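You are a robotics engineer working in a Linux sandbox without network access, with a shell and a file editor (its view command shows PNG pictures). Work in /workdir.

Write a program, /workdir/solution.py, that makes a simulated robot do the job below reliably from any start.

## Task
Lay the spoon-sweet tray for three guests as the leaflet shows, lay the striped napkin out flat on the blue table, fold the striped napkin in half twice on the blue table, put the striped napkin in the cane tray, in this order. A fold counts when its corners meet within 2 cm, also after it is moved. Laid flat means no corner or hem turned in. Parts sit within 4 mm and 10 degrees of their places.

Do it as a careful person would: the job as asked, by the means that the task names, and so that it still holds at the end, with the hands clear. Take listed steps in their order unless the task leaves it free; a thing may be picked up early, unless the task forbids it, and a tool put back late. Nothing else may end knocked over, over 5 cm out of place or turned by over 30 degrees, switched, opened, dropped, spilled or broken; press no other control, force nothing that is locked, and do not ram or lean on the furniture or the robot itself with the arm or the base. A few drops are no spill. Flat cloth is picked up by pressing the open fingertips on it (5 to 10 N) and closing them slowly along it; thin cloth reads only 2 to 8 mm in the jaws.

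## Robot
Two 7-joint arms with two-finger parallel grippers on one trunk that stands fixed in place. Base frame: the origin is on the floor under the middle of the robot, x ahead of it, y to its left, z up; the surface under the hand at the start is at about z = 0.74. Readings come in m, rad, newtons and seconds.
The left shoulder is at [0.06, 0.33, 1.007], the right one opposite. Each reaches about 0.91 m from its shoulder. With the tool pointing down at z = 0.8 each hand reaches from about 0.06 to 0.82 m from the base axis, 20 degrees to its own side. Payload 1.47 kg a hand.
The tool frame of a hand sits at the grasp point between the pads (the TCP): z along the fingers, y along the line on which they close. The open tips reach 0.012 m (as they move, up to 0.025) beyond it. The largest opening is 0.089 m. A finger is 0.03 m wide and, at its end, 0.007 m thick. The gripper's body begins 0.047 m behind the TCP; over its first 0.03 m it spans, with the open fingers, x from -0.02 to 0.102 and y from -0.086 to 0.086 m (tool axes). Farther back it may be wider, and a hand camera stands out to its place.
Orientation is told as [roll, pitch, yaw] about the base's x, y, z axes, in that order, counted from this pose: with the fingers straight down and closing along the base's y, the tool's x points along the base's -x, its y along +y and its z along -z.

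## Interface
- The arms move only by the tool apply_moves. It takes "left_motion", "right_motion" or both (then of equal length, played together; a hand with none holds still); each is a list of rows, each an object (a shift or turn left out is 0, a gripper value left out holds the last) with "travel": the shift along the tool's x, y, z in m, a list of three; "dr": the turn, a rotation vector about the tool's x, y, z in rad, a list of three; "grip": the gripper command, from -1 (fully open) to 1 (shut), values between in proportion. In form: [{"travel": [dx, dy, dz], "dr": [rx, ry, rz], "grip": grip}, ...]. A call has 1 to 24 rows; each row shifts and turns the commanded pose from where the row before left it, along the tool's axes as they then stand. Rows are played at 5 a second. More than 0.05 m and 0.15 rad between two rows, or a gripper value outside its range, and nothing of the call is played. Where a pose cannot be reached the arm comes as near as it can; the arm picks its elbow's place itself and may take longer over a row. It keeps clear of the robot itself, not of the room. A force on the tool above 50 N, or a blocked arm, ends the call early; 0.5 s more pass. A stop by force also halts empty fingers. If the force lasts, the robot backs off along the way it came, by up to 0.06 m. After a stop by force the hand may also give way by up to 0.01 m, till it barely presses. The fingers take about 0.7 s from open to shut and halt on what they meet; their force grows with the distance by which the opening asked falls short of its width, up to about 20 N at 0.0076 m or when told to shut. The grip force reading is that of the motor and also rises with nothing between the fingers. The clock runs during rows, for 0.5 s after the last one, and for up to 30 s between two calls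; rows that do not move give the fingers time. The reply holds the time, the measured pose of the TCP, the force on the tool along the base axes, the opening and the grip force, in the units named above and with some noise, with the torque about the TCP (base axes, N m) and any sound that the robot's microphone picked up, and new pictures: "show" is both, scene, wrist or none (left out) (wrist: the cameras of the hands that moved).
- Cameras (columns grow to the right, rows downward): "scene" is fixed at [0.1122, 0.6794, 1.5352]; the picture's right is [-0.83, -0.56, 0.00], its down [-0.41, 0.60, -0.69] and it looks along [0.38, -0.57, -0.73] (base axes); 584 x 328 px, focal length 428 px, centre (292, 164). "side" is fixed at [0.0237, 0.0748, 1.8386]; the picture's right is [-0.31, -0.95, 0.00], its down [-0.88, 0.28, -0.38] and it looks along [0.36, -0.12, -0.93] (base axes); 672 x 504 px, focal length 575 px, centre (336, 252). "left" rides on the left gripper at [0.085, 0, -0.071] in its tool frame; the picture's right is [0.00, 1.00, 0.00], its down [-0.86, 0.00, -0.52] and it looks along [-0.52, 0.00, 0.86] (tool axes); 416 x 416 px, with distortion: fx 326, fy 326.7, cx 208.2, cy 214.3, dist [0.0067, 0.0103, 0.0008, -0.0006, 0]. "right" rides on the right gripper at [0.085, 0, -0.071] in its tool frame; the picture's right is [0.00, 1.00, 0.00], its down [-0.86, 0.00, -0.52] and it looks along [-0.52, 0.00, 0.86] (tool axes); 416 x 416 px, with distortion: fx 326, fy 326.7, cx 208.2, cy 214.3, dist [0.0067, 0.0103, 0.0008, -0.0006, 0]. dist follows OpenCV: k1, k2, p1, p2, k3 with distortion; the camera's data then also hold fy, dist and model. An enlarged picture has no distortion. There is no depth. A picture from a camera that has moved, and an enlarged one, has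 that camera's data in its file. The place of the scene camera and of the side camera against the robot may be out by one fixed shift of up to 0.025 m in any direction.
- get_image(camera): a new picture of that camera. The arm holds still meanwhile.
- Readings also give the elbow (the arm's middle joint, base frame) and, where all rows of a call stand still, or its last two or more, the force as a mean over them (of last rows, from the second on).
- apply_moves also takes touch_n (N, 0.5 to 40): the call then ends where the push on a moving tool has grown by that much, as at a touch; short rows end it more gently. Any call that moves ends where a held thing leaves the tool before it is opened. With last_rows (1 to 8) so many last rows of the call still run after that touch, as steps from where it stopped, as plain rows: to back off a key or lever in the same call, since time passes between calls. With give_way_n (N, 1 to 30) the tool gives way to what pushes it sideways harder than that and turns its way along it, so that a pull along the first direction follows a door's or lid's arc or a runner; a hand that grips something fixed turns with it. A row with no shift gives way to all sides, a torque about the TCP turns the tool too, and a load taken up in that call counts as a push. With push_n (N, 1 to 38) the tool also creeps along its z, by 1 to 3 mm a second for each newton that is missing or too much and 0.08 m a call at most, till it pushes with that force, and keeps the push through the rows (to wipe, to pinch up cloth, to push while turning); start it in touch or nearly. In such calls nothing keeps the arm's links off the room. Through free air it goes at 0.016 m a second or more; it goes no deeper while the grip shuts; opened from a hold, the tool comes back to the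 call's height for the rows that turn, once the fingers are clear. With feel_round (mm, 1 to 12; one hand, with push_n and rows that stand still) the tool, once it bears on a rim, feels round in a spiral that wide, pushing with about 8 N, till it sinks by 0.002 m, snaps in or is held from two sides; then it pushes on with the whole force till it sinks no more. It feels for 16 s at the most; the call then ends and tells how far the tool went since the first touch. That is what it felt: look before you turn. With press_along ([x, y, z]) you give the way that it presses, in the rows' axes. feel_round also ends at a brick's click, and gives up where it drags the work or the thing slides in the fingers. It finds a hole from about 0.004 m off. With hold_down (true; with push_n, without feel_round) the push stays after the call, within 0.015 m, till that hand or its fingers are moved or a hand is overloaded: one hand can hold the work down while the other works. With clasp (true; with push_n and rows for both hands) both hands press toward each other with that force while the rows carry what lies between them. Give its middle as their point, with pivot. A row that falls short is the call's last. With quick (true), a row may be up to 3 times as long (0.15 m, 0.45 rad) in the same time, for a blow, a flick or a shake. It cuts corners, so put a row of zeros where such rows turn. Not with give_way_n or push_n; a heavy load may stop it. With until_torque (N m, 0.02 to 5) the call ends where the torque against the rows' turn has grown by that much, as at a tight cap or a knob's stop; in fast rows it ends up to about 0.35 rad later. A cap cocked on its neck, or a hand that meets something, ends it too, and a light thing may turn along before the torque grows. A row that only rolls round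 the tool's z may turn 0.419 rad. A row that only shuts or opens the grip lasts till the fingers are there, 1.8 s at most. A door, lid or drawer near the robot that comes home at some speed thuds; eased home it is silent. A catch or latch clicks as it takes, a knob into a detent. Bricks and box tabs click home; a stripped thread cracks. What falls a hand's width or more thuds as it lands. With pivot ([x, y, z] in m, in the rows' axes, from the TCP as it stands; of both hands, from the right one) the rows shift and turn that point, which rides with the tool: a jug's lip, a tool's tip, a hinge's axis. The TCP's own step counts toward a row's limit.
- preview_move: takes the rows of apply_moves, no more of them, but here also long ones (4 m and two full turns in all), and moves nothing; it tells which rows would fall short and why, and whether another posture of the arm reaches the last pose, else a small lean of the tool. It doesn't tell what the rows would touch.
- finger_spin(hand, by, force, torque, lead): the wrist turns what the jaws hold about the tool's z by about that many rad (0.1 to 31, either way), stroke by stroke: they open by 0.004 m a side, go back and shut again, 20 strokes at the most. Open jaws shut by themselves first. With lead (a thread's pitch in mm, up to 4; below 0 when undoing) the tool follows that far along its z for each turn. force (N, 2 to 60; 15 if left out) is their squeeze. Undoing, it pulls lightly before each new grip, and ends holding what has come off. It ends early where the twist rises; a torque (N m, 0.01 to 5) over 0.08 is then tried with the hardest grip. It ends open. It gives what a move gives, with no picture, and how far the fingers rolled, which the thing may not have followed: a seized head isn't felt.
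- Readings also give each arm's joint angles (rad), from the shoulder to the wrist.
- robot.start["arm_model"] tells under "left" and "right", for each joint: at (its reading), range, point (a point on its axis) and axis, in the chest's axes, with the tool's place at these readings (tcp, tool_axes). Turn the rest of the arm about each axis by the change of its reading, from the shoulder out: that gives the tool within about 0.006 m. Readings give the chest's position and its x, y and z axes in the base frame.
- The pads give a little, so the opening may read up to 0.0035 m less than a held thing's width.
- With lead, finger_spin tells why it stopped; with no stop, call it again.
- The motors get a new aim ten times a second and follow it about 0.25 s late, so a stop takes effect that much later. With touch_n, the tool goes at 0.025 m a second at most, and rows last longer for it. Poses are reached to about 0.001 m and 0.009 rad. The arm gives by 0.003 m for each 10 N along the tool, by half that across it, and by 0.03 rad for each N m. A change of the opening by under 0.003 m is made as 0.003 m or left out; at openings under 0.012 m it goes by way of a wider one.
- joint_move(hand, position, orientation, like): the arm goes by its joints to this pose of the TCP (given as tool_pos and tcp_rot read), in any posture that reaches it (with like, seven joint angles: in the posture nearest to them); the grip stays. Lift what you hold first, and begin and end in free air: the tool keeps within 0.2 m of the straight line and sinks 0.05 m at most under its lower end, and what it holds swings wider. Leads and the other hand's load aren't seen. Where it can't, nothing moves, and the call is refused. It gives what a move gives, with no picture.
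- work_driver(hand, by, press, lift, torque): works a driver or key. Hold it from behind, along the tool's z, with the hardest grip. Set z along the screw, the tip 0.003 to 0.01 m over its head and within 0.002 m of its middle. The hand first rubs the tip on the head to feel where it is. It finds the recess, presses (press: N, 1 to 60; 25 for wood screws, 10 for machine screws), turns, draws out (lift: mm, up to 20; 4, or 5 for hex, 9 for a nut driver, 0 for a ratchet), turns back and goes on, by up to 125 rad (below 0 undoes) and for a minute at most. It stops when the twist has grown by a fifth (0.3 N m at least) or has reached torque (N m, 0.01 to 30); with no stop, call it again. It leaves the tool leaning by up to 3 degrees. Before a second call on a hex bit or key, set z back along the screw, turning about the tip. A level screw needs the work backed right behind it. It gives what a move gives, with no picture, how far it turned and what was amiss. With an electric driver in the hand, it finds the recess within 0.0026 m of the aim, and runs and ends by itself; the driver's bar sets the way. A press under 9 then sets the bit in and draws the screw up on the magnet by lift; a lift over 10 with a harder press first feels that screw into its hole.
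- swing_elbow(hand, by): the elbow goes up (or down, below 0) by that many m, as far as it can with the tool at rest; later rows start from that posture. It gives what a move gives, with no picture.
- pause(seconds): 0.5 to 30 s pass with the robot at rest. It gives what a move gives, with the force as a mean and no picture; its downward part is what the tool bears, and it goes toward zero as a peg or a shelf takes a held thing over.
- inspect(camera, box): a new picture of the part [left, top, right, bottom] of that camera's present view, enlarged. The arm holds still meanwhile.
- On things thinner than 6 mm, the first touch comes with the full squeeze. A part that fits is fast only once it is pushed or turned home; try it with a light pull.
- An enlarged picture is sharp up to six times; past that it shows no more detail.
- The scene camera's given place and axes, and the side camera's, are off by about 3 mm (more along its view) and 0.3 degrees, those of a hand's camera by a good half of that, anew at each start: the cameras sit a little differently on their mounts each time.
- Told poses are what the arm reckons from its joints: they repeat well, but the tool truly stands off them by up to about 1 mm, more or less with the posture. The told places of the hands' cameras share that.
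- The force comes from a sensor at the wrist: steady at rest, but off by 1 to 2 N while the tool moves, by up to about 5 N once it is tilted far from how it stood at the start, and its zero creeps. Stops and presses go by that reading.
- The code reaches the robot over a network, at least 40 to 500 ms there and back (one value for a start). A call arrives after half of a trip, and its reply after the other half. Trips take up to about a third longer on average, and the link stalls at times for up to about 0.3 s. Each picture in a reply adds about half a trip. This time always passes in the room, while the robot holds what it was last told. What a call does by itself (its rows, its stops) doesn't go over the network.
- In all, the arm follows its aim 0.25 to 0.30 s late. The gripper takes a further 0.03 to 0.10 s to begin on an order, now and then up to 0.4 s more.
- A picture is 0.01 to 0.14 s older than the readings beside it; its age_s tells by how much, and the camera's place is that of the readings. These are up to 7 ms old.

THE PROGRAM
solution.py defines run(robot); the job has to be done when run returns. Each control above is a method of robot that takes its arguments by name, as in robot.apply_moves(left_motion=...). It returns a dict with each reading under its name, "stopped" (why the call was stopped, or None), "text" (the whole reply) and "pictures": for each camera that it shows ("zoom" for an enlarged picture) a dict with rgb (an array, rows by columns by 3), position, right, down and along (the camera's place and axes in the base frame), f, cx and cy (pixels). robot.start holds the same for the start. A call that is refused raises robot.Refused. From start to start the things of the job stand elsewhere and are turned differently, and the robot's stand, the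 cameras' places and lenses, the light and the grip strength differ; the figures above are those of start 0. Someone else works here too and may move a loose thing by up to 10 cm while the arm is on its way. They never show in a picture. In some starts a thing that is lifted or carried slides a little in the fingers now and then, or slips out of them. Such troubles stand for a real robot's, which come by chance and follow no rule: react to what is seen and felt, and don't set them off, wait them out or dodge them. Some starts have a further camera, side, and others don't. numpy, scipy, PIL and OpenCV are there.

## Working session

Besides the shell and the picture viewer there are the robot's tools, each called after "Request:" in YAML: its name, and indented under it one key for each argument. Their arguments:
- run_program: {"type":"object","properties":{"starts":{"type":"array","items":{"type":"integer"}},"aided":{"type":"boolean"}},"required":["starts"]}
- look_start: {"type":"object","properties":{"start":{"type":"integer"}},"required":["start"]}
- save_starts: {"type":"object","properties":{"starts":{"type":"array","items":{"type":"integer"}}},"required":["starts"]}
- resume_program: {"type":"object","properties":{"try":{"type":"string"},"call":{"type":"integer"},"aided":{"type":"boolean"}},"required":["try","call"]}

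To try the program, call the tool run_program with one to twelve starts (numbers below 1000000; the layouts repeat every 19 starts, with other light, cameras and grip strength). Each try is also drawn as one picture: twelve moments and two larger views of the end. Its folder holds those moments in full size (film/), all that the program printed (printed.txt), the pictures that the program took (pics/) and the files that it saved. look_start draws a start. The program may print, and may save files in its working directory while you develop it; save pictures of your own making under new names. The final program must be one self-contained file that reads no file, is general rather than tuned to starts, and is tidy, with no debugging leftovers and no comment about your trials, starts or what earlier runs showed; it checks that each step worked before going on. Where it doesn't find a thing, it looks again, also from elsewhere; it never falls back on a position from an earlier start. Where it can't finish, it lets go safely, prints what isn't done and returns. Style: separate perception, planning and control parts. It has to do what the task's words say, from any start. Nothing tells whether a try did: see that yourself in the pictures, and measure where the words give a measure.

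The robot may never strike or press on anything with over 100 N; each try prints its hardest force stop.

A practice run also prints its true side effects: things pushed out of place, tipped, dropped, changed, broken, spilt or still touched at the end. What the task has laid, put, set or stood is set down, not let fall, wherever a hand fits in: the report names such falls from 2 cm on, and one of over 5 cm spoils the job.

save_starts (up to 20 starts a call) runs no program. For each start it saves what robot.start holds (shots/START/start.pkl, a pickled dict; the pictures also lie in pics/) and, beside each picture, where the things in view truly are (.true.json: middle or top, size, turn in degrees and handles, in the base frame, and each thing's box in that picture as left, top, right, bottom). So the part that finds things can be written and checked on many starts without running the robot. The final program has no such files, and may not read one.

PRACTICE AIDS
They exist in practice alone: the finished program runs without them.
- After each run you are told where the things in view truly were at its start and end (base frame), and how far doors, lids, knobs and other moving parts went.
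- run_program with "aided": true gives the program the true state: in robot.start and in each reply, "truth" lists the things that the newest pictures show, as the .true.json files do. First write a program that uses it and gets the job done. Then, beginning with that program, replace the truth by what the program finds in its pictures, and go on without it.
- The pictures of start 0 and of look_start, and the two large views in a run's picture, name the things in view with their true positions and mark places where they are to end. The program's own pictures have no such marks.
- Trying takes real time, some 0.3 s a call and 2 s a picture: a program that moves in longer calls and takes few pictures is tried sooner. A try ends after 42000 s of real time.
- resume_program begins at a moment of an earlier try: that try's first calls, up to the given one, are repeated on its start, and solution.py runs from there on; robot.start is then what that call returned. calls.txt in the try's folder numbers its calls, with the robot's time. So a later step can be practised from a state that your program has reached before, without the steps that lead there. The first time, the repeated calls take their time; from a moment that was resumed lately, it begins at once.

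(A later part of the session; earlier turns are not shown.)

```bash
cd /workdir; wc -l dev/p*.py; ls runs | tail -20
```

```text
   167 dev/p1_geometry.py
   435 dev/p2_perception.py
   148 dev/p2b_napkin.py
   154 dev/p3_planning.py
   391 dev/p3b_napkin.py
   209 dev/p4_control.py
   217 dev/p5_tray.py
   325 dev/p6_napkin.py
    12 dev/p9_run.py
     7 dev/pk.py
  2065 total
037_start221
038_start221
039_start221
040_start221
041_start221
042_start221
043_start221
044_start220
045_start232
045_start233
045_start234
045_start237
045_start239
045_start240
045_start241
045_start243
045_start246
045_start247
045_start248
045_start250
```

```bash
cd /workdir; cat dev/p6_napkin.py
```

```text
OPT = dict(rounds=22, run=0.02, dip=0.008, wipe=5, gap=0.0016, again=False, press=6, pace=0.08, clamp=0.005, ridge=0.02)


class NapkinFolder:
    """Spreads the napkin, folds it twice and lays it in the cane tray."""

    def __init__(self, bench):
        self.bench, self.arms, self.scene = bench, bench.arms, bench.scene
        self.site = self.pivot = self.basket_home = self.spine = self.doubted = None
        self.shunned, self.wiped, self.last_share, self.stalls, self.nearly_flat = [], [], None, 0, 0

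    def tidy_away(self):
        self.make_room()
        try:
            self.fold_and_stow()
        finally:
            persist("the cane tray is not back in its place", self.slide_basket, self.basket_home)

    def fold_and_stow(self):
        """Goes on from each shape that looks right, and back to spreading from any other."""
        folds = 0
        for _ in range(OPT['rounds']):
            cloth = self.view()
            try:
                if not cloth.lies_folded(folds, 0.002 * (folds == 0 and self.nearly_flat > 6)):
                    folds = 0
                    self.flatten(cloth)
                elif folds < 2:
                    self.fold(cloth, folds)
                    folds += 1
                elif OPT['again']:
                    folds = self.nearly_flat = 0
                    self.stow(cloth)
                    note('ALL DONE')
                    self.fetch(stripes_in(self.find_basket(), self.scene))
                else:
                    return self.stow(cloth)
            except Setback as setback:
                note('SETBACK', setback)
                continue
        raise Trouble("the napkin is not " + ("laid flat and folded", "folded twice", "in the cane tray")[folds])

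    def make_room(self):
        """Chooses where the napkin is to lie, and slides the cane tray away from there for the time being."""
        bench, scene = self.bench, self.scene
        bench.take_turn("right")
        bench.calibrate("right", scene.basket)
        others = [solid for solid in scene.solids() if solid is not scene.basket]
        self.site, self.basket_home = plan_site(scene.table, others), scene.basket.xy.copy()
        note('SITE', self.site.xy, self.site.yaw)
        self.pivot = plan_pivot(self.site, others)
        aside = scene.basket.xy + plan_shift(scene.basket, self.site, self.pivot, scene.table, others)
        persist("the cane tray is in the napkin's way", self.slide_basket, aside)

    def find_basket(self):
        bench, scene = self.bench, self.scene
        bench.take_turn("right")
        bench.travel("right", overview_pose("right", scene.basket.xy, 0.33), MAX_OPENING)
        view = bench.look("right")
        if not scene.refresh(view, scene.basket):
            bench.survey()
            raise Setback("the cane tray is not where it was")
        return view

    def slide_basket(self, goal):
        arms, bench, basket = self.arms, self.bench, self.scene.basket
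        for _ in range(3):
            self.find_basket()
            basket = self.scene.basket
            shift = goal - basket.xy
            if np.linalg.norm(shift) < 0.012:
                return
            grasp = rim_grasp(basket, shift, [solid for solid in self.scene.solids() if solid is not basket])
            bench.travel("right", grasp.at_height(0.08), 0.022)
            arms.go("right", grasp.at_height(0.055))
            if arms.go("right", grasp, touch_n=5) == "done":
                arms.set_opening(["right"], 0.0, rows=4)
                note('RIM', arms.opening("right"), shift)
                if arms.opening("right") > 0.003:
                    arms.go("right", arms.pose("right").moved(shift), speed=0.1)
                    basket.xy = basket.xy + arms.pose("right").xy - grasp.xy
                arms.set_opening(["right"], 0.016)
            arms.go("right", arms.pose("right").at_height(0.09))
        raise Setback("it does not follow the hand")

    def view(self):
        """Looks down on the napkin, from other places again until all of it is in the picture."""
        bench, scene = self.bench, self.scene
        for turn in (0.0, 0.0, 0.7, -0.7, 0.0):
            bench.take_turn("right")
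            bench.travel("right", overview_pose("right", scene.napkin, 0.46, turn), MAX_OPENING)
            self.arms.unwind("right")
            cloth = Cloth([bench.look("right")], Grid.around(scene.napkin, 0.3, 0.001), scene)
            if cloth.found:
                scene.napkin = cloth.centre
            else:
                bench.survey()
            if cloth.whole:
                note('CLOTH', cloth, self.arms.robot.n)
                return cloth
        raise Trouble("the napkin is not to be seen in full")

    def touch_down(self, hand):
        """Lowers the fingertips until they touch close over the table."""
        for _ in range(3):
            self.arms.go(hand, self.arms.pose(hand).at_height(0.015), speed=0.02, touch_n=2)
            if self.arms.pose(hand).height < TIP_LENGTH + 0.007:
                break

    def work_jaws(self, shifts, opening, push, rows):
        """Opens or shuts jaws that press on the table, while the hands shift over it."""
        arms = self.arms
        for hand in shifts:
            self.touch_down(hand)
        ramps = {hand: np.linspace(grip_command(arms.opening(hand)), grip_command(opening), rows + 1)[1:] for hand in shifts}
        steps = {hand: [*(shift @ arms.pose(hand).R[:2, :2] / rows).tolist(), 0.0] for hand, shift in shifts.items()}
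        arms.play({hand: [STILL] * int(push / 5 + 1) + [{"grip": float(grip), "travel": steps[hand]} for grip in ramp]
                   for hand, ramp in ramps.items()}, push_n=push)

    def come_over(self, cloth, poses, opening):
        """Brings the hands close over poses on the cloth, if it still lies as it was seen."""
        hands = sorted(poses, reverse=True)
        for hand in hands:
            self.bench.travel(hand, poses[hand].at_height(0.13 if reach_margin(hand, poses[hand]) > 0.02 else 0.075), opening)
        if cloth and not cloth.same_as(self.doubted) and not cloth.agrees_with(self.bench.look(hands[0]), self.scene):
            self.doubted = cloth
            raise Setback("it was moved")
        self.doubted = None
        self.arms.follow({hand: [poses[hand].at_height(0.042)] for hand in hands}, speed=0.12)

    def pinch_up(self, cloth, carry, thickness=0.0006):
        """Pinches the cloth where a carry begins."""
        arms, hands, style = self.arms, list(carry.pinches), next(iter(carry.pinches.values())).style
        self.come_over(cloth, {hand: carry.start_pose(hand) for hand in hands}, style.opening)
        self.work_jaws({hand: pinch.shift for hand, pinch in carry.pinches.items()}, 0.0, style.push, round(style.opening / 0.005))
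        for _ in range(3):
            unshut = [hand for hand in hands if arms.squeeze(hand) < 10]
            if unshut:
                arms.set_opening(unshut, 0.0, rows=1, push_n=style.push)
        note('PINCH', *['%s%.1f' % (hand[0], 1000 * arms.opening(hand)) for hand in hands], carry.margin, style)
        if min(arms.opening(hand) for hand in hands) < thickness:
            self.undo_pinches(carry)
            raise Setback("the jaws missed it")

    def undo_pinches(self, carry):
        """Opens the jaws on the table, so that the cloth between the fingers lies flat again."""
        shifts = {hand: -turn2(self.arms.pose(hand).yaw - carry.start_pose(hand).yaw) @ pinch.shift
                  for hand, pinch in carry.pinches.items()}
        self.work_jaws(shifts, next(iter(carry.pinches.values())).style.opening, 3, 6)
        self.rise(shifts)

    def rise(self, hands):
        self.arms.follow({hand: [self.arms.pose(hand).moved(up=0.07)] for hand in hands}, speed=0.15)

    def trace(self, carry, lines, speed=0.15):
        """Takes the hands along lines, also on from where a call ended early."""
        ways = carry.poses(lines)
        lead = next(iter(ways))
        while ways[lead]:
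            outcome = self.arms.follow(ways, speed)
            if outcome in ("done", "blocked"):
                break
            note('TRACE', outcome)
            nearest = np.argmin([dist(pose.p, self.arms.pose(lead).p) for pose in ways[lead]])
            ways = {hand: way[max(nearest, 1):] for hand, way in ways.items()}

    def stretch(self, carry):
        """Draws the hands apart until the hem between them is taut, and gives the span at which it just is not."""
        arms = self.arms
        arms.follow(carry.poses(carry.down[:1]), speed=0.012, touch_n=2)
        tips = [arms.pose(hand).p + TIP_LENGTH * arms.pose(hand).R[:, 2] for hand in HANDS]
        taut = (arms.force("right") - arms.force("left")) @ unit(tips[0] - tips[1]) / 2
        note('SPAN', carry.up[-1].span, dist(*tips), taut)
        return dist(*tips) - 0.003 - 0.001 * np.clip(taut, 0, 10)

    def flatten(self, cloth):
        """Wipes over a flaw in a napkin that is nearly flat, for as long as that helps, and spreads any other."""
        flaw = cloth.flaw()
        if cloth.share > 0.94 and cloth.has_size(0, slack=0.008) and DEEPEST_FLAWS[0] <= flaw.depth < 0.028:
            self.nearly_flat += 1
            wipe = plan_wipe(flaw, self.scene.solids())
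            if wipe.margin > 0 and all(dist(flaw.xy, old.xy) > 0.04 or flaw.depth < old.depth - 0.0025 for old in self.wiped):
                return self.wipe(cloth, flaw, wipe)
        self.spread(cloth)

    def wipe(self, cloth, flaw, wipe):
        arms, hand = self.arms, wipe.hand
        note('WIPE', hand, flaw, wipe.margin)
        self.bench.take_turn(hand)
        self.come_over(cloth, {hand: wipe.poses[0]}, WIPE_OPENINGS[0])
        self.touch_down(hand)
        rows = [dict(row_between(a, b), grip=grip_command(opening))
                for a, b, opening in zip(wipe.poses, wipe.poses[1:], WIPE_OPENINGS[1:])]
        arms.play({hand: [STILL] * 4 + rows}, push_n=OPT['wipe'])
        self.rise([hand])
        self.wiped.append(flaw)

    def turn(self, cloth, angle):
        """Turns the napkin on the table, and gives the way it lies then."""
        arms, stroke = self.arms, plan_turning(cloth.centre, angle, self.site, self.pivot, self.scene.solids())
        note('TURN', stroke.hand, angle, stroke.margin)
        if stroke.margin < 0:
            return cloth
        self.bench.take_turn(stroke.hand)
        self.come_over(cloth, {stroke.hand: stroke.poses[0]}, PRESS_OPENING)
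        self.touch_down(stroke.hand)
        arms.play({stroke.hand: [STILL] * 3}, push_n=OPT['press'])
        height = arms.pose(stroke.hand).height
        arms.go(stroke.hand, *(pose.at_height(height) for pose in stroke.poses[1:]), speed=OPT['pace'], push_n=OPT['press'])
        self.rise([stroke.hand])
        self.shunned = [self.site.xy + turn2(angle) @ (spot - cloth.centre) for spot in self.shunned]
        self.scene.napkin = self.site.xy
        return self.view()

    def spread(self, cloth):
        """Lays the napkin out by two of its tips, or else by one. Where that brings no gain, the pinch is varied."""
        first = self.last_share is None
        self.shunned, self.wiped = self.shunned + [flaw.xy for flaw in self.wiped[-1:]], []
        self.stalls = 0 if first or cloth.share > min(self.last_share + 0.06, 0.85) else self.stalls + 1
        self.last_share = cloth.share
        style, carry = OTHER_STYLES[(self.stalls - 1) % len(OTHER_STYLES)] if self.stalls else PLAIN, None
        if not first and self.stalls % 4 != 3:
            carry, turn = choose_spreading(cloth, self.shunned, style, self.site, self.scene.solids())
            if turn:
                cloth = self.turn(cloth, turn)
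                carry, _ = choose_spreading(cloth, self.shunned, style, self.site, self.scene.solids())
        if carry:
            self.pinch_up(cloth, carry)
            self.shunned = [carry.down[-1].end(hand) for hand in HANDS]
            self.trace(carry, carry.up, 0.18)
            span = self.stretch(carry)
            self.trace(carry, [replace(line, span=span) for line in carry.down])
        else:
            tip = max(cloth.tips(), key=lambda tip: min(tip.turn, 1.0) + 2 * tip.likeness * (not first) - 8 * dist(tip.xy, (0.2, 0.0)))
            carry = plan_tug(cloth, tip, style, 0.3 if self.stalls > 1 or cloth.share < 0.3 else 0.0, self.site, self.scene.solids())
            note('TUG', tip, carry.down[0], carry.margin)
            self.pinch_up(cloth, carry)
            self.shunned = []
            self.trace(carry, carry.up + carry.down, 0.15)
        self.undo_pinches(carry)
        self.scene.napkin = self.site.xy

    def fold(self, cloth, folds):
        carry = plan_fold(cloth, folds, self.site, self.scene.table, self.scene.solids())
        if not carry or carry.margin < -0.008:
            self.spread(cloth)
            raise Setback("it lies out of reach")
        note('FOLD', carry.up[0], carry.down[-1], carry.margin)
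        (self.clamp_ridge if folds else self.pinch_up)(cloth, carry)
        self.trace(carry, carry.up + carry.down, 0.12)
        self.release(carry)

    def clamp_ridge(self, cloth, carry):
        """The hand at the first fold's spine pinches up a ridge of both layers, and the other one clamps
        that ridge at the open side, where a pinch on the table would leave the lower layer behind."""
        arms, style = self.arms, carry.pinches["left"].style
        loose, spined = sorted(HANDS, key=lambda hand: carry.pinches[hand].xy @ heading(self.spine))
        self.come_over(cloth, {hand: carry.start_pose(hand) for hand in HANDS}, style.opening)
        arms.go(loose, arms.pose(loose).at_height(0.075), opening=style.opening + 0.01)
        self.touch_down(spined)
        if self.shut(spined, push_n=style.push):
            arms.go(spined, arms.pose(spined).moved(up=OPT['ridge']), speed=0.04)
            for lower in (OPT['clamp'], OPT['ridge'] - 0.003):
                arms.go(loose, carry.start_pose(loose).at_height(arms.pose(spined).height - lower), speed=0.06)
                held = self.shut(loose)
                note('PINCH', *['%s%.1f' % (hand[0], 1000 * arms.opening(hand)) for hand in (spined, loose)], carry.margin, style)
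                if held:
                    return
                arms.set_opening([loose], style.opening + 0.01)
        self.undo_pinches(carry)
        raise Setback("the jaws missed it")

    def shut(self, hand, **press):
        """Shuts the jaws slowly, with less push where cloth jams them. Tells whether they hold some."""
        arms = self.arms
        openings = np.linspace(arms.opening(hand), 0.014, int((arms.opening(hand) - 0.014) / 0.006) + 1)[1:]
        arms.play({hand: [STILL] * 3 * len(press) + [dict(STILL, grip=grip_command(opening)) for opening in (*openings, 0.0)]}, **press)
        if arms.squeeze(hand) < 15:
            arms.play({hand: [dict(STILL, grip=1.0)] * 2}, **{name: 2 for name in press})
        return arms.opening(hand) > 0.0012

    def release(self, carry):
        """Draws the leaning fingers off the spine of a fold."""
        arms = self.arms
        arms.set_opening(HANDS, 0.012 + max(map(arms.opening, HANDS)), rows=3)
        arms.follow({hand: [pose.at(pose.p - 0.035 * pose.R[:, 2]), pose.at(pose.p - 0.05 * pose.R[:, 2] + 0.06 * UP)]
                     for hand, pose in zip(HANDS, map(arms.pose, HANDS))}, speed=0.1)
        arms.set_opening(HANDS, 0.04)
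        self.spine = bearing(carry.down[-1].middle - carry.down[0].middle)
        self.scene.napkin, self.shunned, self.wiped, self.last_share = carry.down[-1].middle - 0.05 * heading(self.spine), [], [], 1.0

    def stow(self, cloth):
        scene = self.scene

        def planned():
            return plan_stowing(cloth, self.spine, scene.basket, [solid for solid in scene.solids() if solid is not scene.basket])

        self.find_basket()
        carry = planned()
        note('STOW', carry.down[-1], carry.margin)
        self.pinch_up(cloth, carry, 0.003)
        self.trace(carry, carry.up, 0.1)
        before = scene.basket.xy
        hanging = Thing(Kind("napkin", (0.03, 0.07), 0.0, 0.1), carry.up[-1].middle, carry.up[-1].yaw, 0.04)
        scene.refresh(self.bench.look("right"), scene.basket, [hanging], least_shift=0.012)
        if dist(before, scene.basket.xy) > 0:
            carry = planned()
            self.trace(carry, carry.up[-1:], 0.1)
        self.trace(carry, carry.down, 0.1)
        self.undo_pinches(carry)
        stripes = stripes_in(self.find_basket(), scene)
        note('SNAP stowed', self.arms.robot.n, stripes and (stripes.kind.half, scene.basket.inward(stripes.xy)))
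        if not lies_stowed(stripes, scene.basket):
            self.fetch(stripes)
            raise Setback("it does not lie folded in the cane tray")

    def fetch(self, stripes):
        """Takes the napkin back to its site, if it lies on the cane tray."""
        if stripes:
            carry = plan_fetching(stripes, self.scene.basket, self.site, self.scene.solids())
            self.pinch_up(None, carry)
            self.trace(carry, carry.up + carry.down)
            self.undo_pinches(carry)
```

```bash
cd /workdir; cat dev/p3b_napkin.py
```

```text
FINGERTIP = patch(np.linspace(-0.014, 0.014, 15), np.linspace(0.0005, 0.0065, 4))
STOW_OPENING = 0.06
PRESS_OPENING = 0.07
WIPE_OPENINGS = np.linspace(0.01, 0.066, 12)
TIP_LENGTH = 0.025


@dataclass
class Style:
    """A way to pinch: a light push well inside the edge takes the top layer alone, a firm one takes all.
    `cover` is the share of each fingertip that lies on the cloth; `turn` turns the jaws from across a hem to along it."""
    opening: float
    push: float
    cover: float = 1.0
    inset: float = 0.0
    turn: float = 0.0


PLAIN = Style(0.038, 6, 0.55)
OTHER_STYLES = [Style(0.038, 3, inset=0.004), Style(0.038, 4, 0.5, turn=np.pi / 2), PLAIN,
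                Style(0.044, 3, inset=0.025), Style(0.05, 7, inset=0.012)]
FOLD_STYLES = [Style(0.037, 7, inset=0.008), Style(0.06, 10, inset=0.014)]


def plan_site(table, solids):
    """Where the napkin can lie flat with room round it and in reach of both hands."""
    ground, grid = Grid((0.05, -0.75), (0.95, 0.55), 0.002), Grid((0.3, -0.5), (0.7, 0.3), 0.004)
    free = 0.01 - table.gap(ground.xy)
    for solid in solids:
        free = np.minimum(free, solid.gap(ground.xy) - 0.2 * np.clip(solid.lift + solid.kind.height - 0.04, 0, 0.12))
    steps, best = np.linspace(-0.5, 0.5, 14) * NAPKIN_SIDE, None
    for yaw in np.arange(-0.4, 0.7, 0.05):
        site = Thing(NAPKIN, np.zeros(2), yaw)
        room = ground.read(free, grid.xy[:, :, None] + site.outward(patch(steps, steps))).min(-1)
        reach = np.ones(grid.shape)
        for hand, end in itertools.product(HANDS, (-1, 1)):
            out = np.linalg.norm(grid.xy + site.outward((end * 0.13, SIDE[hand] * 0.12)) - SHOULDER[hand][:2], axis=-1)
            reach = np.minimum(reach, np.minimum(0.70 - out, out - 0.24))
        merit = np.minimum(room, 0.03) + 0.05 * room + 0.2 * np.minimum(reach, 0.1) + np.minimum(reach, 0.02) - 0.02 * abs(yaw)
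        cell = np.unravel_index(merit.argmax(), grid.shape)
        if best is None or merit[cell] > best[0]:
            best = merit[cell], Thing(NAPKIN, grid.xy[cell], yaw)
    return best[1]


def overview_pose(hand, spot, distance, turn=0.0):
    """A pose that looks straight down on a spot, or at a slant where that is out of reach."""
    yaw = bearing(spot - SHOULDER[hand][:2]) + np.pi + turn
    poses = [viewing_pose(lifted(spot, 0), distance, yaw, slant, 0.1) for slant in (0.1, 0.0, 0.2, -0.1, 0.3, -0.2, -0.35)]
    return max(poses, key=lambda pose: min(reach_margin(hand, pose), 0.02))


def plan_pivot(site, solids):
    """The spot near the site where the napkin has room to turn round."""
    spots = site.xy + patch(*[np.arange(-0.08, 0.081, 0.004)] * 2)
    room = np.min([solid.gap(spots) for solid in solids], 0) - NAPKIN_SIDE / np.sqrt(2)
    return spots[(np.minimum(room, 0.012) - 0.1 * np.linalg.norm(spots - site.xy, axis=1)).argmax()]


def plan_shift(basket, site, pivot, table, solids):
    """The shortest way to slide the cane tray well clear of where the napkin is to lie and to turn."""
    shifts = [length * heading(angle) for length in np.arange(0, 0.3, 0.01) for angle in np.arange(-2.4, 0.0, 0.15)]

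    def room(shift):
        halfway, end = (Thing(BASKET, basket.xy + part * shift, basket.yaw) for part in (0.5, 1.0))
        edge = np.vstack([halfway.corners(), end.corners()])
        return min(site.gap(end.corners()).min() - 0.08, end.gap(pivot) - NAPKIN_SIDE / np.sqrt(2) - 0.02,
                   2 * (0.03 - table.gap(edge).max()), 0.66 - dist(end.xy, SHOULDER["right"][:2]),
                   *(solid.gap(edge).min() - 0.01 for solid in solids), 0.0)

    return max(shifts, key=room)


def rim_grasp(basket, shift, solids):
    """The pose with the jaws astride a wall of the cane tray that is best in reach before and after a shift."""
    def merit(pose):
        ends = [pose, pose.moved(shift)]
        return (min(*(reach_margin("right", end) for end in ends), 0.04) - 0.03 * abs(unit(pose.xy - basket.xy) @ turn2(np.pi / 2) @ unit(shift))
                + min(clearance(ends, hand_points(0.03), solids).min(), 0.02))

    return max((Pose(lifted(basket.xy + 0.092 * heading(wall), 0.037), wall + turn)
                for wall in basket.yaw + np.arange(4) * np.pi / 2 for turn in (-np.pi / 2, np.pi / 2)), key=merit)


def fingertips_at(hand, xy, height, yaw, lean):
    """The pose with the shut fingertips at a point, leaning along the arm as far as its reach asks for."""
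    out, best = unit(xy - SHOULDER[hand][:2]), None
    for extra in sorted(np.linspace(-0.7, 0.7, 15), key=abs) if height > 0.03 else (0.0,):
        pose = Pose([0, 0, 0], yaw, lean + extra * out)
        pose = pose.at(lifted(xy, height) - TIP_LENGTH * pose.R[:, 2])
        margin = reach_margin(hand, pose)
        if best is None or margin > best[0]:
            best = margin, pose
        if margin > 0.012:
            break
    return best[1]


@dataclass
class Line:
    """The level line between the hands' fingertips. Its yaw is the way ahead, with the left hand on the left;
    `tilt` leans the fingers that way, and `splay` toward each other. A line without span is one hand's place."""
    middle: np.ndarray
    yaw: float
    span: float
    height: float = 0.0
    tilt: float = 0.0
    splay: float = 0.0

    @staticmethod
    def between(left, right):
        return Line((left + right) / 2, bearing(left - right) - np.pi / 2, dist(left, right))

    def end(self, hand):
        return self.middle + SIDE[hand] * self.span / 2 * heading(self.yaw + np.pi / 2)

    def moved(self, ahead, height, tilt=0.0):
        return replace(self, middle=self.middle + ahead * heading(self.yaw), height=height, tilt=tilt)

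    def lean(self, hand):
        return turn2(self.yaw) @ (self.tilt, -SIDE[hand] * self.splay)

    def pose(self, hand, turn):
        return fingertips_at(hand, self.end(hand), self.height, self.yaw + turn, self.lean(hand))


def hoist(first, last):
    """Lines that lead from the table up to where the cloth hangs, rising before they go across."""
    return [replace(first, middle=first.middle + (last.middle - first.middle) * t ** 1.5, yaw=first.yaw + (last.yaw - first.yaw) * t ** 1.5,
                    height=first.height + (last.height - first.height) * np.sin(t * np.pi / 2))
            for t in np.linspace(0, 1, 7)[1:]]


def touching_down(last, way, length, run, dip=0.008):
    """The two lines between which hanging cloth first touches the table, while it is already on its way."""
    lower = last.moved(-way * (length - dip + run - 0.007), length - dip)
    return [lower.moved(-way * 2.3 * (dip + 0.014), length + 0.014), lower]


def drape(last, way, length, run, dip=0.008):
    """Lines along which cloth of a length, hanging from the hands, is drawn onto the table in the way ahead (1)
    or back (-1), and is drawn on by `run` to straighten it."""
    return touching_down(last, way, length, run, dip) + [
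        last.moved(-way * 0.035, 0.035, last.tilt), last.moved(0, last.height + 0.012, last.tilt), last]


@dataclass
class Pinch:
    """Where open jaws press on the cloth, and how the hand moves while they shut."""
    xy: np.ndarray
    closing: np.ndarray
    style: Style
    shift: np.ndarray = (0.0, 0.0)
    lean: np.ndarray = (0.0, 0.0)

    def pose(self, hand):
        return fingertips_at(hand, self.xy, 0.0, bearing(self.closing) + np.pi / 2, np.array(self.lean))


def pinch_near(cloth, xy, closing, style):
    """The spot nearest to a point at which both open fingertips lie on the cloth."""
    spots = xy + patch(*[np.arange(-0.07, 0.07, 0.0015)] * 2)
    axes = np.array([turn2(np.pi / 2) @ closing, closing])
    tips = [spots[:, None] + side * (FINGERTIP + (0, style.opening / 2)) @ axes for side in (-1, 1)]
    covered = np.min([(cloth.grid.read(cloth.inside, tip) > style.inset).mean(1) for tip in tips], 0)
    return spots[(np.linalg.norm(spots - xy, axis=1) + np.maximum(style.cover - covered, 0)).argmin()]


@dataclass
class Carry:
    """Cloth is pinched, taken up along some lines and laid down along others; `turns` are the tools' yaws on a line."""
    pinches: dict
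    turns: dict
    up: list
    down: list
    margin: float

    def start_pose(self, hand):
        return self.pinches[hand].pose(hand)

    def poses(self, lines):
        return {hand: [line.pose(hand, turn) for line in lines] for hand, turn in self.turns.items()}


def plan_carry(pinches, first, up, down, solids):
    """Turns each tool the way round that leaves the most room to its joints, to the things about and to the other arm."""
    options, best = {hand: [] for hand in pinches}, None
    for (hand, pinch), sign in itertools.product(pinches.items(), (1, -1)):
        pinch = replace(pinch, closing=sign * pinch.closing)
        turn = bearing(pinch.closing) + np.pi / 2 - first.yaw
        poses = [pinch.pose(hand)] + [line.pose(hand, turn) for line in up + down]
        twists = np.array([arm_posture(hand, pose)[2] for pose in poses])
        swept = poses[:1] + [a.mix(b, t) for a, b in zip(poses, poses[1:]) for t in np.arange(1, 0, -0.03 / max(dist(a.p, b.p), 0.03))]
        margin = min(*(reach_margin(hand, pose) for pose in poses), 2 - np.abs(np.diff(twists)).max(initial=0),
                     clearance(swept, hand_points(pinch.style.opening), solids).min() + 0.005)
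        options[hand].append((pinch, turn, poses, margin, np.abs(twists - np.pi).max()))
    for choice in itertools.product(*options.values()):
        chosen, turns, tracks, margins, twists = zip(*choice)
        apart = [arms_apart(dict(zip(pinches, poses))) - 0.004 for poses in zip(*tracks) if len(poses) == 2]
        margin = min([*margins, *apart])
        merit = min(margin, 0.015) - 0.001 * sum(twists)
        if best is None or merit > best[0]:
            best = merit, Carry(dict(zip(pinches, chosen)), dict(zip(pinches, turns)), up, down, margin)
    return best[1]


def plan_tug(cloth, tip, style, hanging, site, solids):
    """One hand draws a tip of the napkin across its site: low over the table, or with a length of it hanging."""
    across = turn2(np.pi / 2) @ tip.outward
    pinch, carries = Pinch(pinch_near(cloth, tip.xy, across, replace(style, cover=style.cover ** 2)), across, style), []
    first = Line(pinch.xy, bearing(tip.outward), 0.0)
    for swing, radius in itertools.product((1.1, 1.4, 0.7, 1.8, 0.0, -0.7, -1.4, -1.8, 2.4, -2.4), (0.14, 0.1)):
        last = Line(site.xy + radius * heading(first.yaw + swing), first.yaw + (1 if hanging else 0.6) * swing, 0.0, 0.006)
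        down = drape(last, 1, hanging, 0.0) if hanging else [replace(last, height=0.025), last]
        up = hoist(first, down[0]) if hanging else [replace(first, height=0.025)]
        carries.append(plan_carry({"right": pinch}, first, up, down, solids))
        if carries[-1].margin > 0.008:
            break
    return max(carries, key=lambda carry: carry.margin)


def hem_pinches(cloth, hem, style):
    """Pinches that plough up the ends of a hem, the line that the hands then hold,
    the way ahead (1) or back (-1) that leads out of the napkin, and how much of it will hang."""
    way, pinches = -np.sign((cloth.centre - hem.middle) @ heading(hem.yaw)), {}
    for hand in HANDS:
        inward = -way * heading(hem.yaw + way * SIDE[hand] * style.turn)
        pinches[hand] = Pinch(pinch_near(cloth, hem.end(hand), inward, style), inward, style, inward * style.opening / 2)
    first = Line.between(*(pinches[hand].xy + pinches[hand].shift for hand in HANDS))
    return pinches, first, way, NAPKIN_SIDE - style.opening * np.cos(style.turn) - style.inset - 0.005


def plan_spreading(cloth, left, right, style, site, solids):
    """Both hands take two tips, let the napkin hang from them, and draw it onto its site."""
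    (pinches, first, way, hanging), carries = hem_pinches(cloth, Line.between(left.xy, right.xy), style), []
    for run, aside in ((0.04, 0.0), (0.02, 0.0), (0.0, 0.0), (0.0, 0.025)):
        last = Line(site.outward((way * (hanging - NAPKIN_SIDE / 2), aside)), first.yaw + wrap(site.yaw - first.yaw), first.span, 0.004)
        down = drape(last, way, hanging, run)
        widest = [replace(line, span=NAPKIN_SIDE + 0.006) for line in down]
        carries.append(plan_carry(pinches, first, hoist(first, down[0]), widest, solids))
        if carries[-1].margin > 0.008:
            break
    return max(carries, key=lambda carry: carry.margin)


@dataclass
class Stroke:
    """The poses through which one hand goes while its fingertips press on the napkin."""
    hand: str
    poses: list
    margin: float


def plan_wipe(flaw, solids):
    """As the jaws open, one finger keeps pressing on its spot and the other skims outward over a flaw."""
    anchor, wipes = lifted(flaw.xy - 0.073 * flaw.outward, 0.001), []
    for hand, side in itertools.product(HANDS[::-1], (1, -1)):
        poses = []
        for opening in WIPE_OPENINGS:
            lean = flaw.outward * np.arcsin(OPT['gap'] / (opening + 0.007))
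            pose = Pose([0, 0, 0], bearing(side * flaw.outward) - np.pi / 2, lean)
            poses.append(pose.at(anchor - pose.R @ (0.0, -side * (opening / 2 + 0.007), tip_length(opening))))
        margin = min(*(room_alone(hand, pose.moved(up=up)) for pose in poses[::len(poses) - 1] for up in (0.0, 0.05)),
                     *(clearance([pose], hand_points(opening), solids)[0] for pose, opening in zip(poses, WIPE_OPENINGS)))
        wipes.append(Stroke(hand, poses, margin))
    return max(wipes, key=lambda wipe: min(wipe.margin, 0.01))


def plan_turning(middle, turn, site, pivot, solids):
    """Open jaws press on the napkin's middle, turn it where there is room, and slide it onto its site."""
    stops, strokes = [(middle, 0.0), *((pivot, turn * t) for t in np.linspace(0, 1, 8)), (site.xy, turn)], []
    for hand, yaw in itertools.product(HANDS[::-1], np.arange(8) * np.pi / 4):
        poses = [Pose(lifted(xy, tip_length(PRESS_OPENING)), yaw + turned) for xy, turned in stops]
        twists = np.array([arm_posture(hand, pose)[2] for pose in poses])
        strokes.append(Stroke(hand, poses, min(*(room_alone(hand, pose) for pose in poses), 2 - np.abs(np.diff(twists)).max(),
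                                               clearance(poses, hand_points(PRESS_OPENING), solids).min())))
    return max(strokes, key=lambda stroke: min(stroke.margin, 0.02))


def edge_merit(cloth, a, b):
    """How likely two tips are the ends of one of the napkin's hems."""
    length, ahead = dist(a.xy, b.xy), turn2(np.pi / 2) @ unit(b.xy - a.xy)
    across = (cloth.outline - a.xy) @ ahead
    beyond = min(across.max(), -across.min())
    if length < 0.12:
        return -np.inf
    return (sum(tip.likeness + 0.5 * min(tip.turn, 1.4) for tip in (a, b)) - 25 * beyond
            - (20 if cloth.share > 0.8 else 6) * max(NAPKIN_SIDE - 0.005 - length, 0) - 30 * max(length - NAPKIN_SIDE - 0.012, 0))


def choose_spreading(cloth, shunned, style, site, solids):
    """The carry by the likeliest hem that both hands reach, rather one that ends at none of the shunned spots,
    and the turn of the napkin that would bring a much better hem to the front."""
    def merit(pair):
        return edge_merit(cloth, *pair) - 0.3 * sum(dist(tip.xy, spot) < 0.07 for spot in shunned for tip in pair)

    pairs = sorted((pair for pair in itertools.permutations(cloth.tips(), 2) if merit(pair) > -0.5), key=merit, reverse=True)
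    if not pairs:
        return None, 0.0
    best = Line.between(*(tip.xy for tip in pairs[0]))
    turn = wrap(site.yaw - best.yaw - np.pi * ((cloth.centre - best.middle) @ heading(best.yaw) < 0)) if cloth.share > 0.7 else 0.0
    for left, right in pairs:
        if abs(wrap(Line.between(left.xy, right.xy).yaw - site.yaw)) < 2.1:
            carry = plan_spreading(cloth, left, right, style, site, solids)
            note('EDGE', left, right, merit((left, right)), carry.margin, 'best', merit(pairs[0]))
            if carry.margin > -0.002:
                return carry, turn * (merit(pairs[0]) > merit((left, right)) + 0.25)
    return None, turn


def fold_pinches(line, style):
    return {hand: Pinch(line.end(hand), heading(line.yaw), style, lean=line.lean(hand)) for hand in HANDS}


def held_line(line, style):
    """The stretch of a middle line that the fingertips hold; over a short one the hands lean apart."""
    return replace(line, span=line.span - 2 * style.inset, splay=0.06 * (line.span < 0.75 * NAPKIN_SIDE))


def middle_lines(cloth):
    """The lines that the napkin can be folded along, each both ways round, with the length of the halves."""
    corners = cloth.frame()
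    middles = (corners + np.roll(corners, -1, 0)) / 2
    lines = [(Line.between(middles[k], middles[k - 2]), dist(middles[k - 1], middles[k - 3]) / 2) for k in range(4)]
    return [(line, length) for line, length in lines if line.span < 2.4 * length]


def pinch_margin(line, style, solids):
    return plan_carry(fold_pinches(line, style), line, [replace(line, height=0.12)], [], solids).margin


def plan_fold(cloth, folds, site, table, solids):
    """Both hands pinch up the ends of a middle line, let the halves hang together, and draw them onto the table:
    on the left of the site, where both hands reach, and turned so that they can take the next middle line."""
    style, options, best = FOLD_STYLES[folds], [], None
    for line, length in middle_lines(cloth):
        first = held_line(line, style)
        if abs(wrap(first.yaw - site.yaw)) < 2.2 and pinch_margin(first, style, solids) > -0.005:
            options += [(first, length, *choice) for choice in itertools.product(
                np.linspace(-1.75, 1.75, 15), (-1, 1), patch((0.0, 0.04, -0.04), (0.06, 0.1, 0.02)), (1.0, 0.7))]
    for first, length, swing, way, shift, part in sorted(options, key=lambda o: abs(o[2]) + 8 * (1 - o[5]) + 10 * dist(o[4], (0, 0.06))):
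        half = Thing(Kind("napkin", (length / 2, first.span / 2 + style.inset), 0.0, 0.0), site.outward(shift), first.yaw + swing)
        ground = np.vstack([half.corners(), half.corners() - way * (OPT['run'] + OPT['dip']) * np.append(heading(half.yaw), 0)])
        margin = min(-table.gap(half.corners()).max() - 0.005, *(solid.gap(ground).min() - 0.01 for solid in solids))
        if best and margin < min(best.margin, 0.01):
            continue
        if folds == 0:
            lines = [held_line(Line(half.xy, half.yaw + turn, length), FOLD_STYLES[1]) for turn in (-np.pi / 2, np.pi / 2)]
            margin = min(margin, max(pinch_margin(line, FOLD_STYLES[1], solids) for line in lines) - 0.003)
        if best and margin < min(best.margin, 0.01):
            continue
        hanging = length - style.opening / 2
        last = Line(half.outward((way * (hanging - length / 2), 0)), half.yaw, first.span - 0.003, 0.008, -way * 0.5 * part, first.splay)
        down, raised = drape(last, way, hanging, OPT["run"], OPT["dip"]), replace(first, height=hanging + 0.026)
        up = [raised] + hoist(raised, replace(down[0], height=raised.height))[1::2]
        carry = plan_carry(fold_pinches(first, style), first, up, down[1:], solids)
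        carry.margin = min(carry.margin, margin)
        if best is None or carry.margin > best.margin:
            best = carry
        if best.margin > 0.008:
            break
    return best


def plan_stowing(cloth, spine, basket, solids):
    """One hand ploughs up the middle of the last fold's spine, which lies in a known way from the napkin's middle,
    and draws the napkin into the cane tray."""
    box = cloth.box()
    yaw = spine + wrap(box.yaw - spine, np.pi / 2)
    ahead, hanging, carries = heading(yaw), NAPKIN_SIDE / 2 + 0.003 - STOW_OPENING, []
    hem = (cloth.outline - box.xy) @ np.array([ahead, heading(yaw + np.pi / 2)]).T
    edge = box.xy + hem[np.abs(hem[:, 1]) < 0.015, 0].max() * ahead
    pinch = Pinch(edge + (0.003 - STOW_OPENING / 2) * ahead, -ahead, Style(STOW_OPENING, 8), -ahead * STOW_OPENING / 2)
    first = Line(pinch.xy + pinch.shift, yaw, 0.0)
    for turn in sorted(wrap(basket.yaw - yaw, np.pi / 2) + np.arange(-2, 3) * np.pi / 2, key=abs):
        last = Line(basket.xy + (hanging - NAPKIN_SIDE / 4 + 0.008) * heading(yaw + turn), yaw + turn, 0.0, 0.01)
        down = drape(last, 1, hanging + 0.005, 0.02)
        up = [replace(first, height=0.05), replace(first, height=0.14), replace(down[0], height=0.14)]
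        carries.append(plan_carry({"right": pinch}, first, up, down, solids))
    return max(carries, key=lambda carry: min(carry.margin, 0.01))


def plan_fetching(stripes, basket, site, solids):
    """One hand lifts the napkin out of the cane tray by any part, and draws it onto its site."""
    xy = basket.outward(np.clip(basket.inward(stripes.xy), -0.04, 0.04))
    first = Line(xy, bearing(site.xy - xy), 0.0)
    down = drape(Line(site.xy + 0.08 * heading(first.yaw), first.yaw, 0.0, 0.006), 1, 0.18, 0.0)
    pinch = Pinch(xy, heading(basket.yaw), Style(0.05, 10))
    return plan_carry({"right": pinch}, first, [replace(first, height=0.25)], down, [solid for solid in solids if solid is not basket])
```

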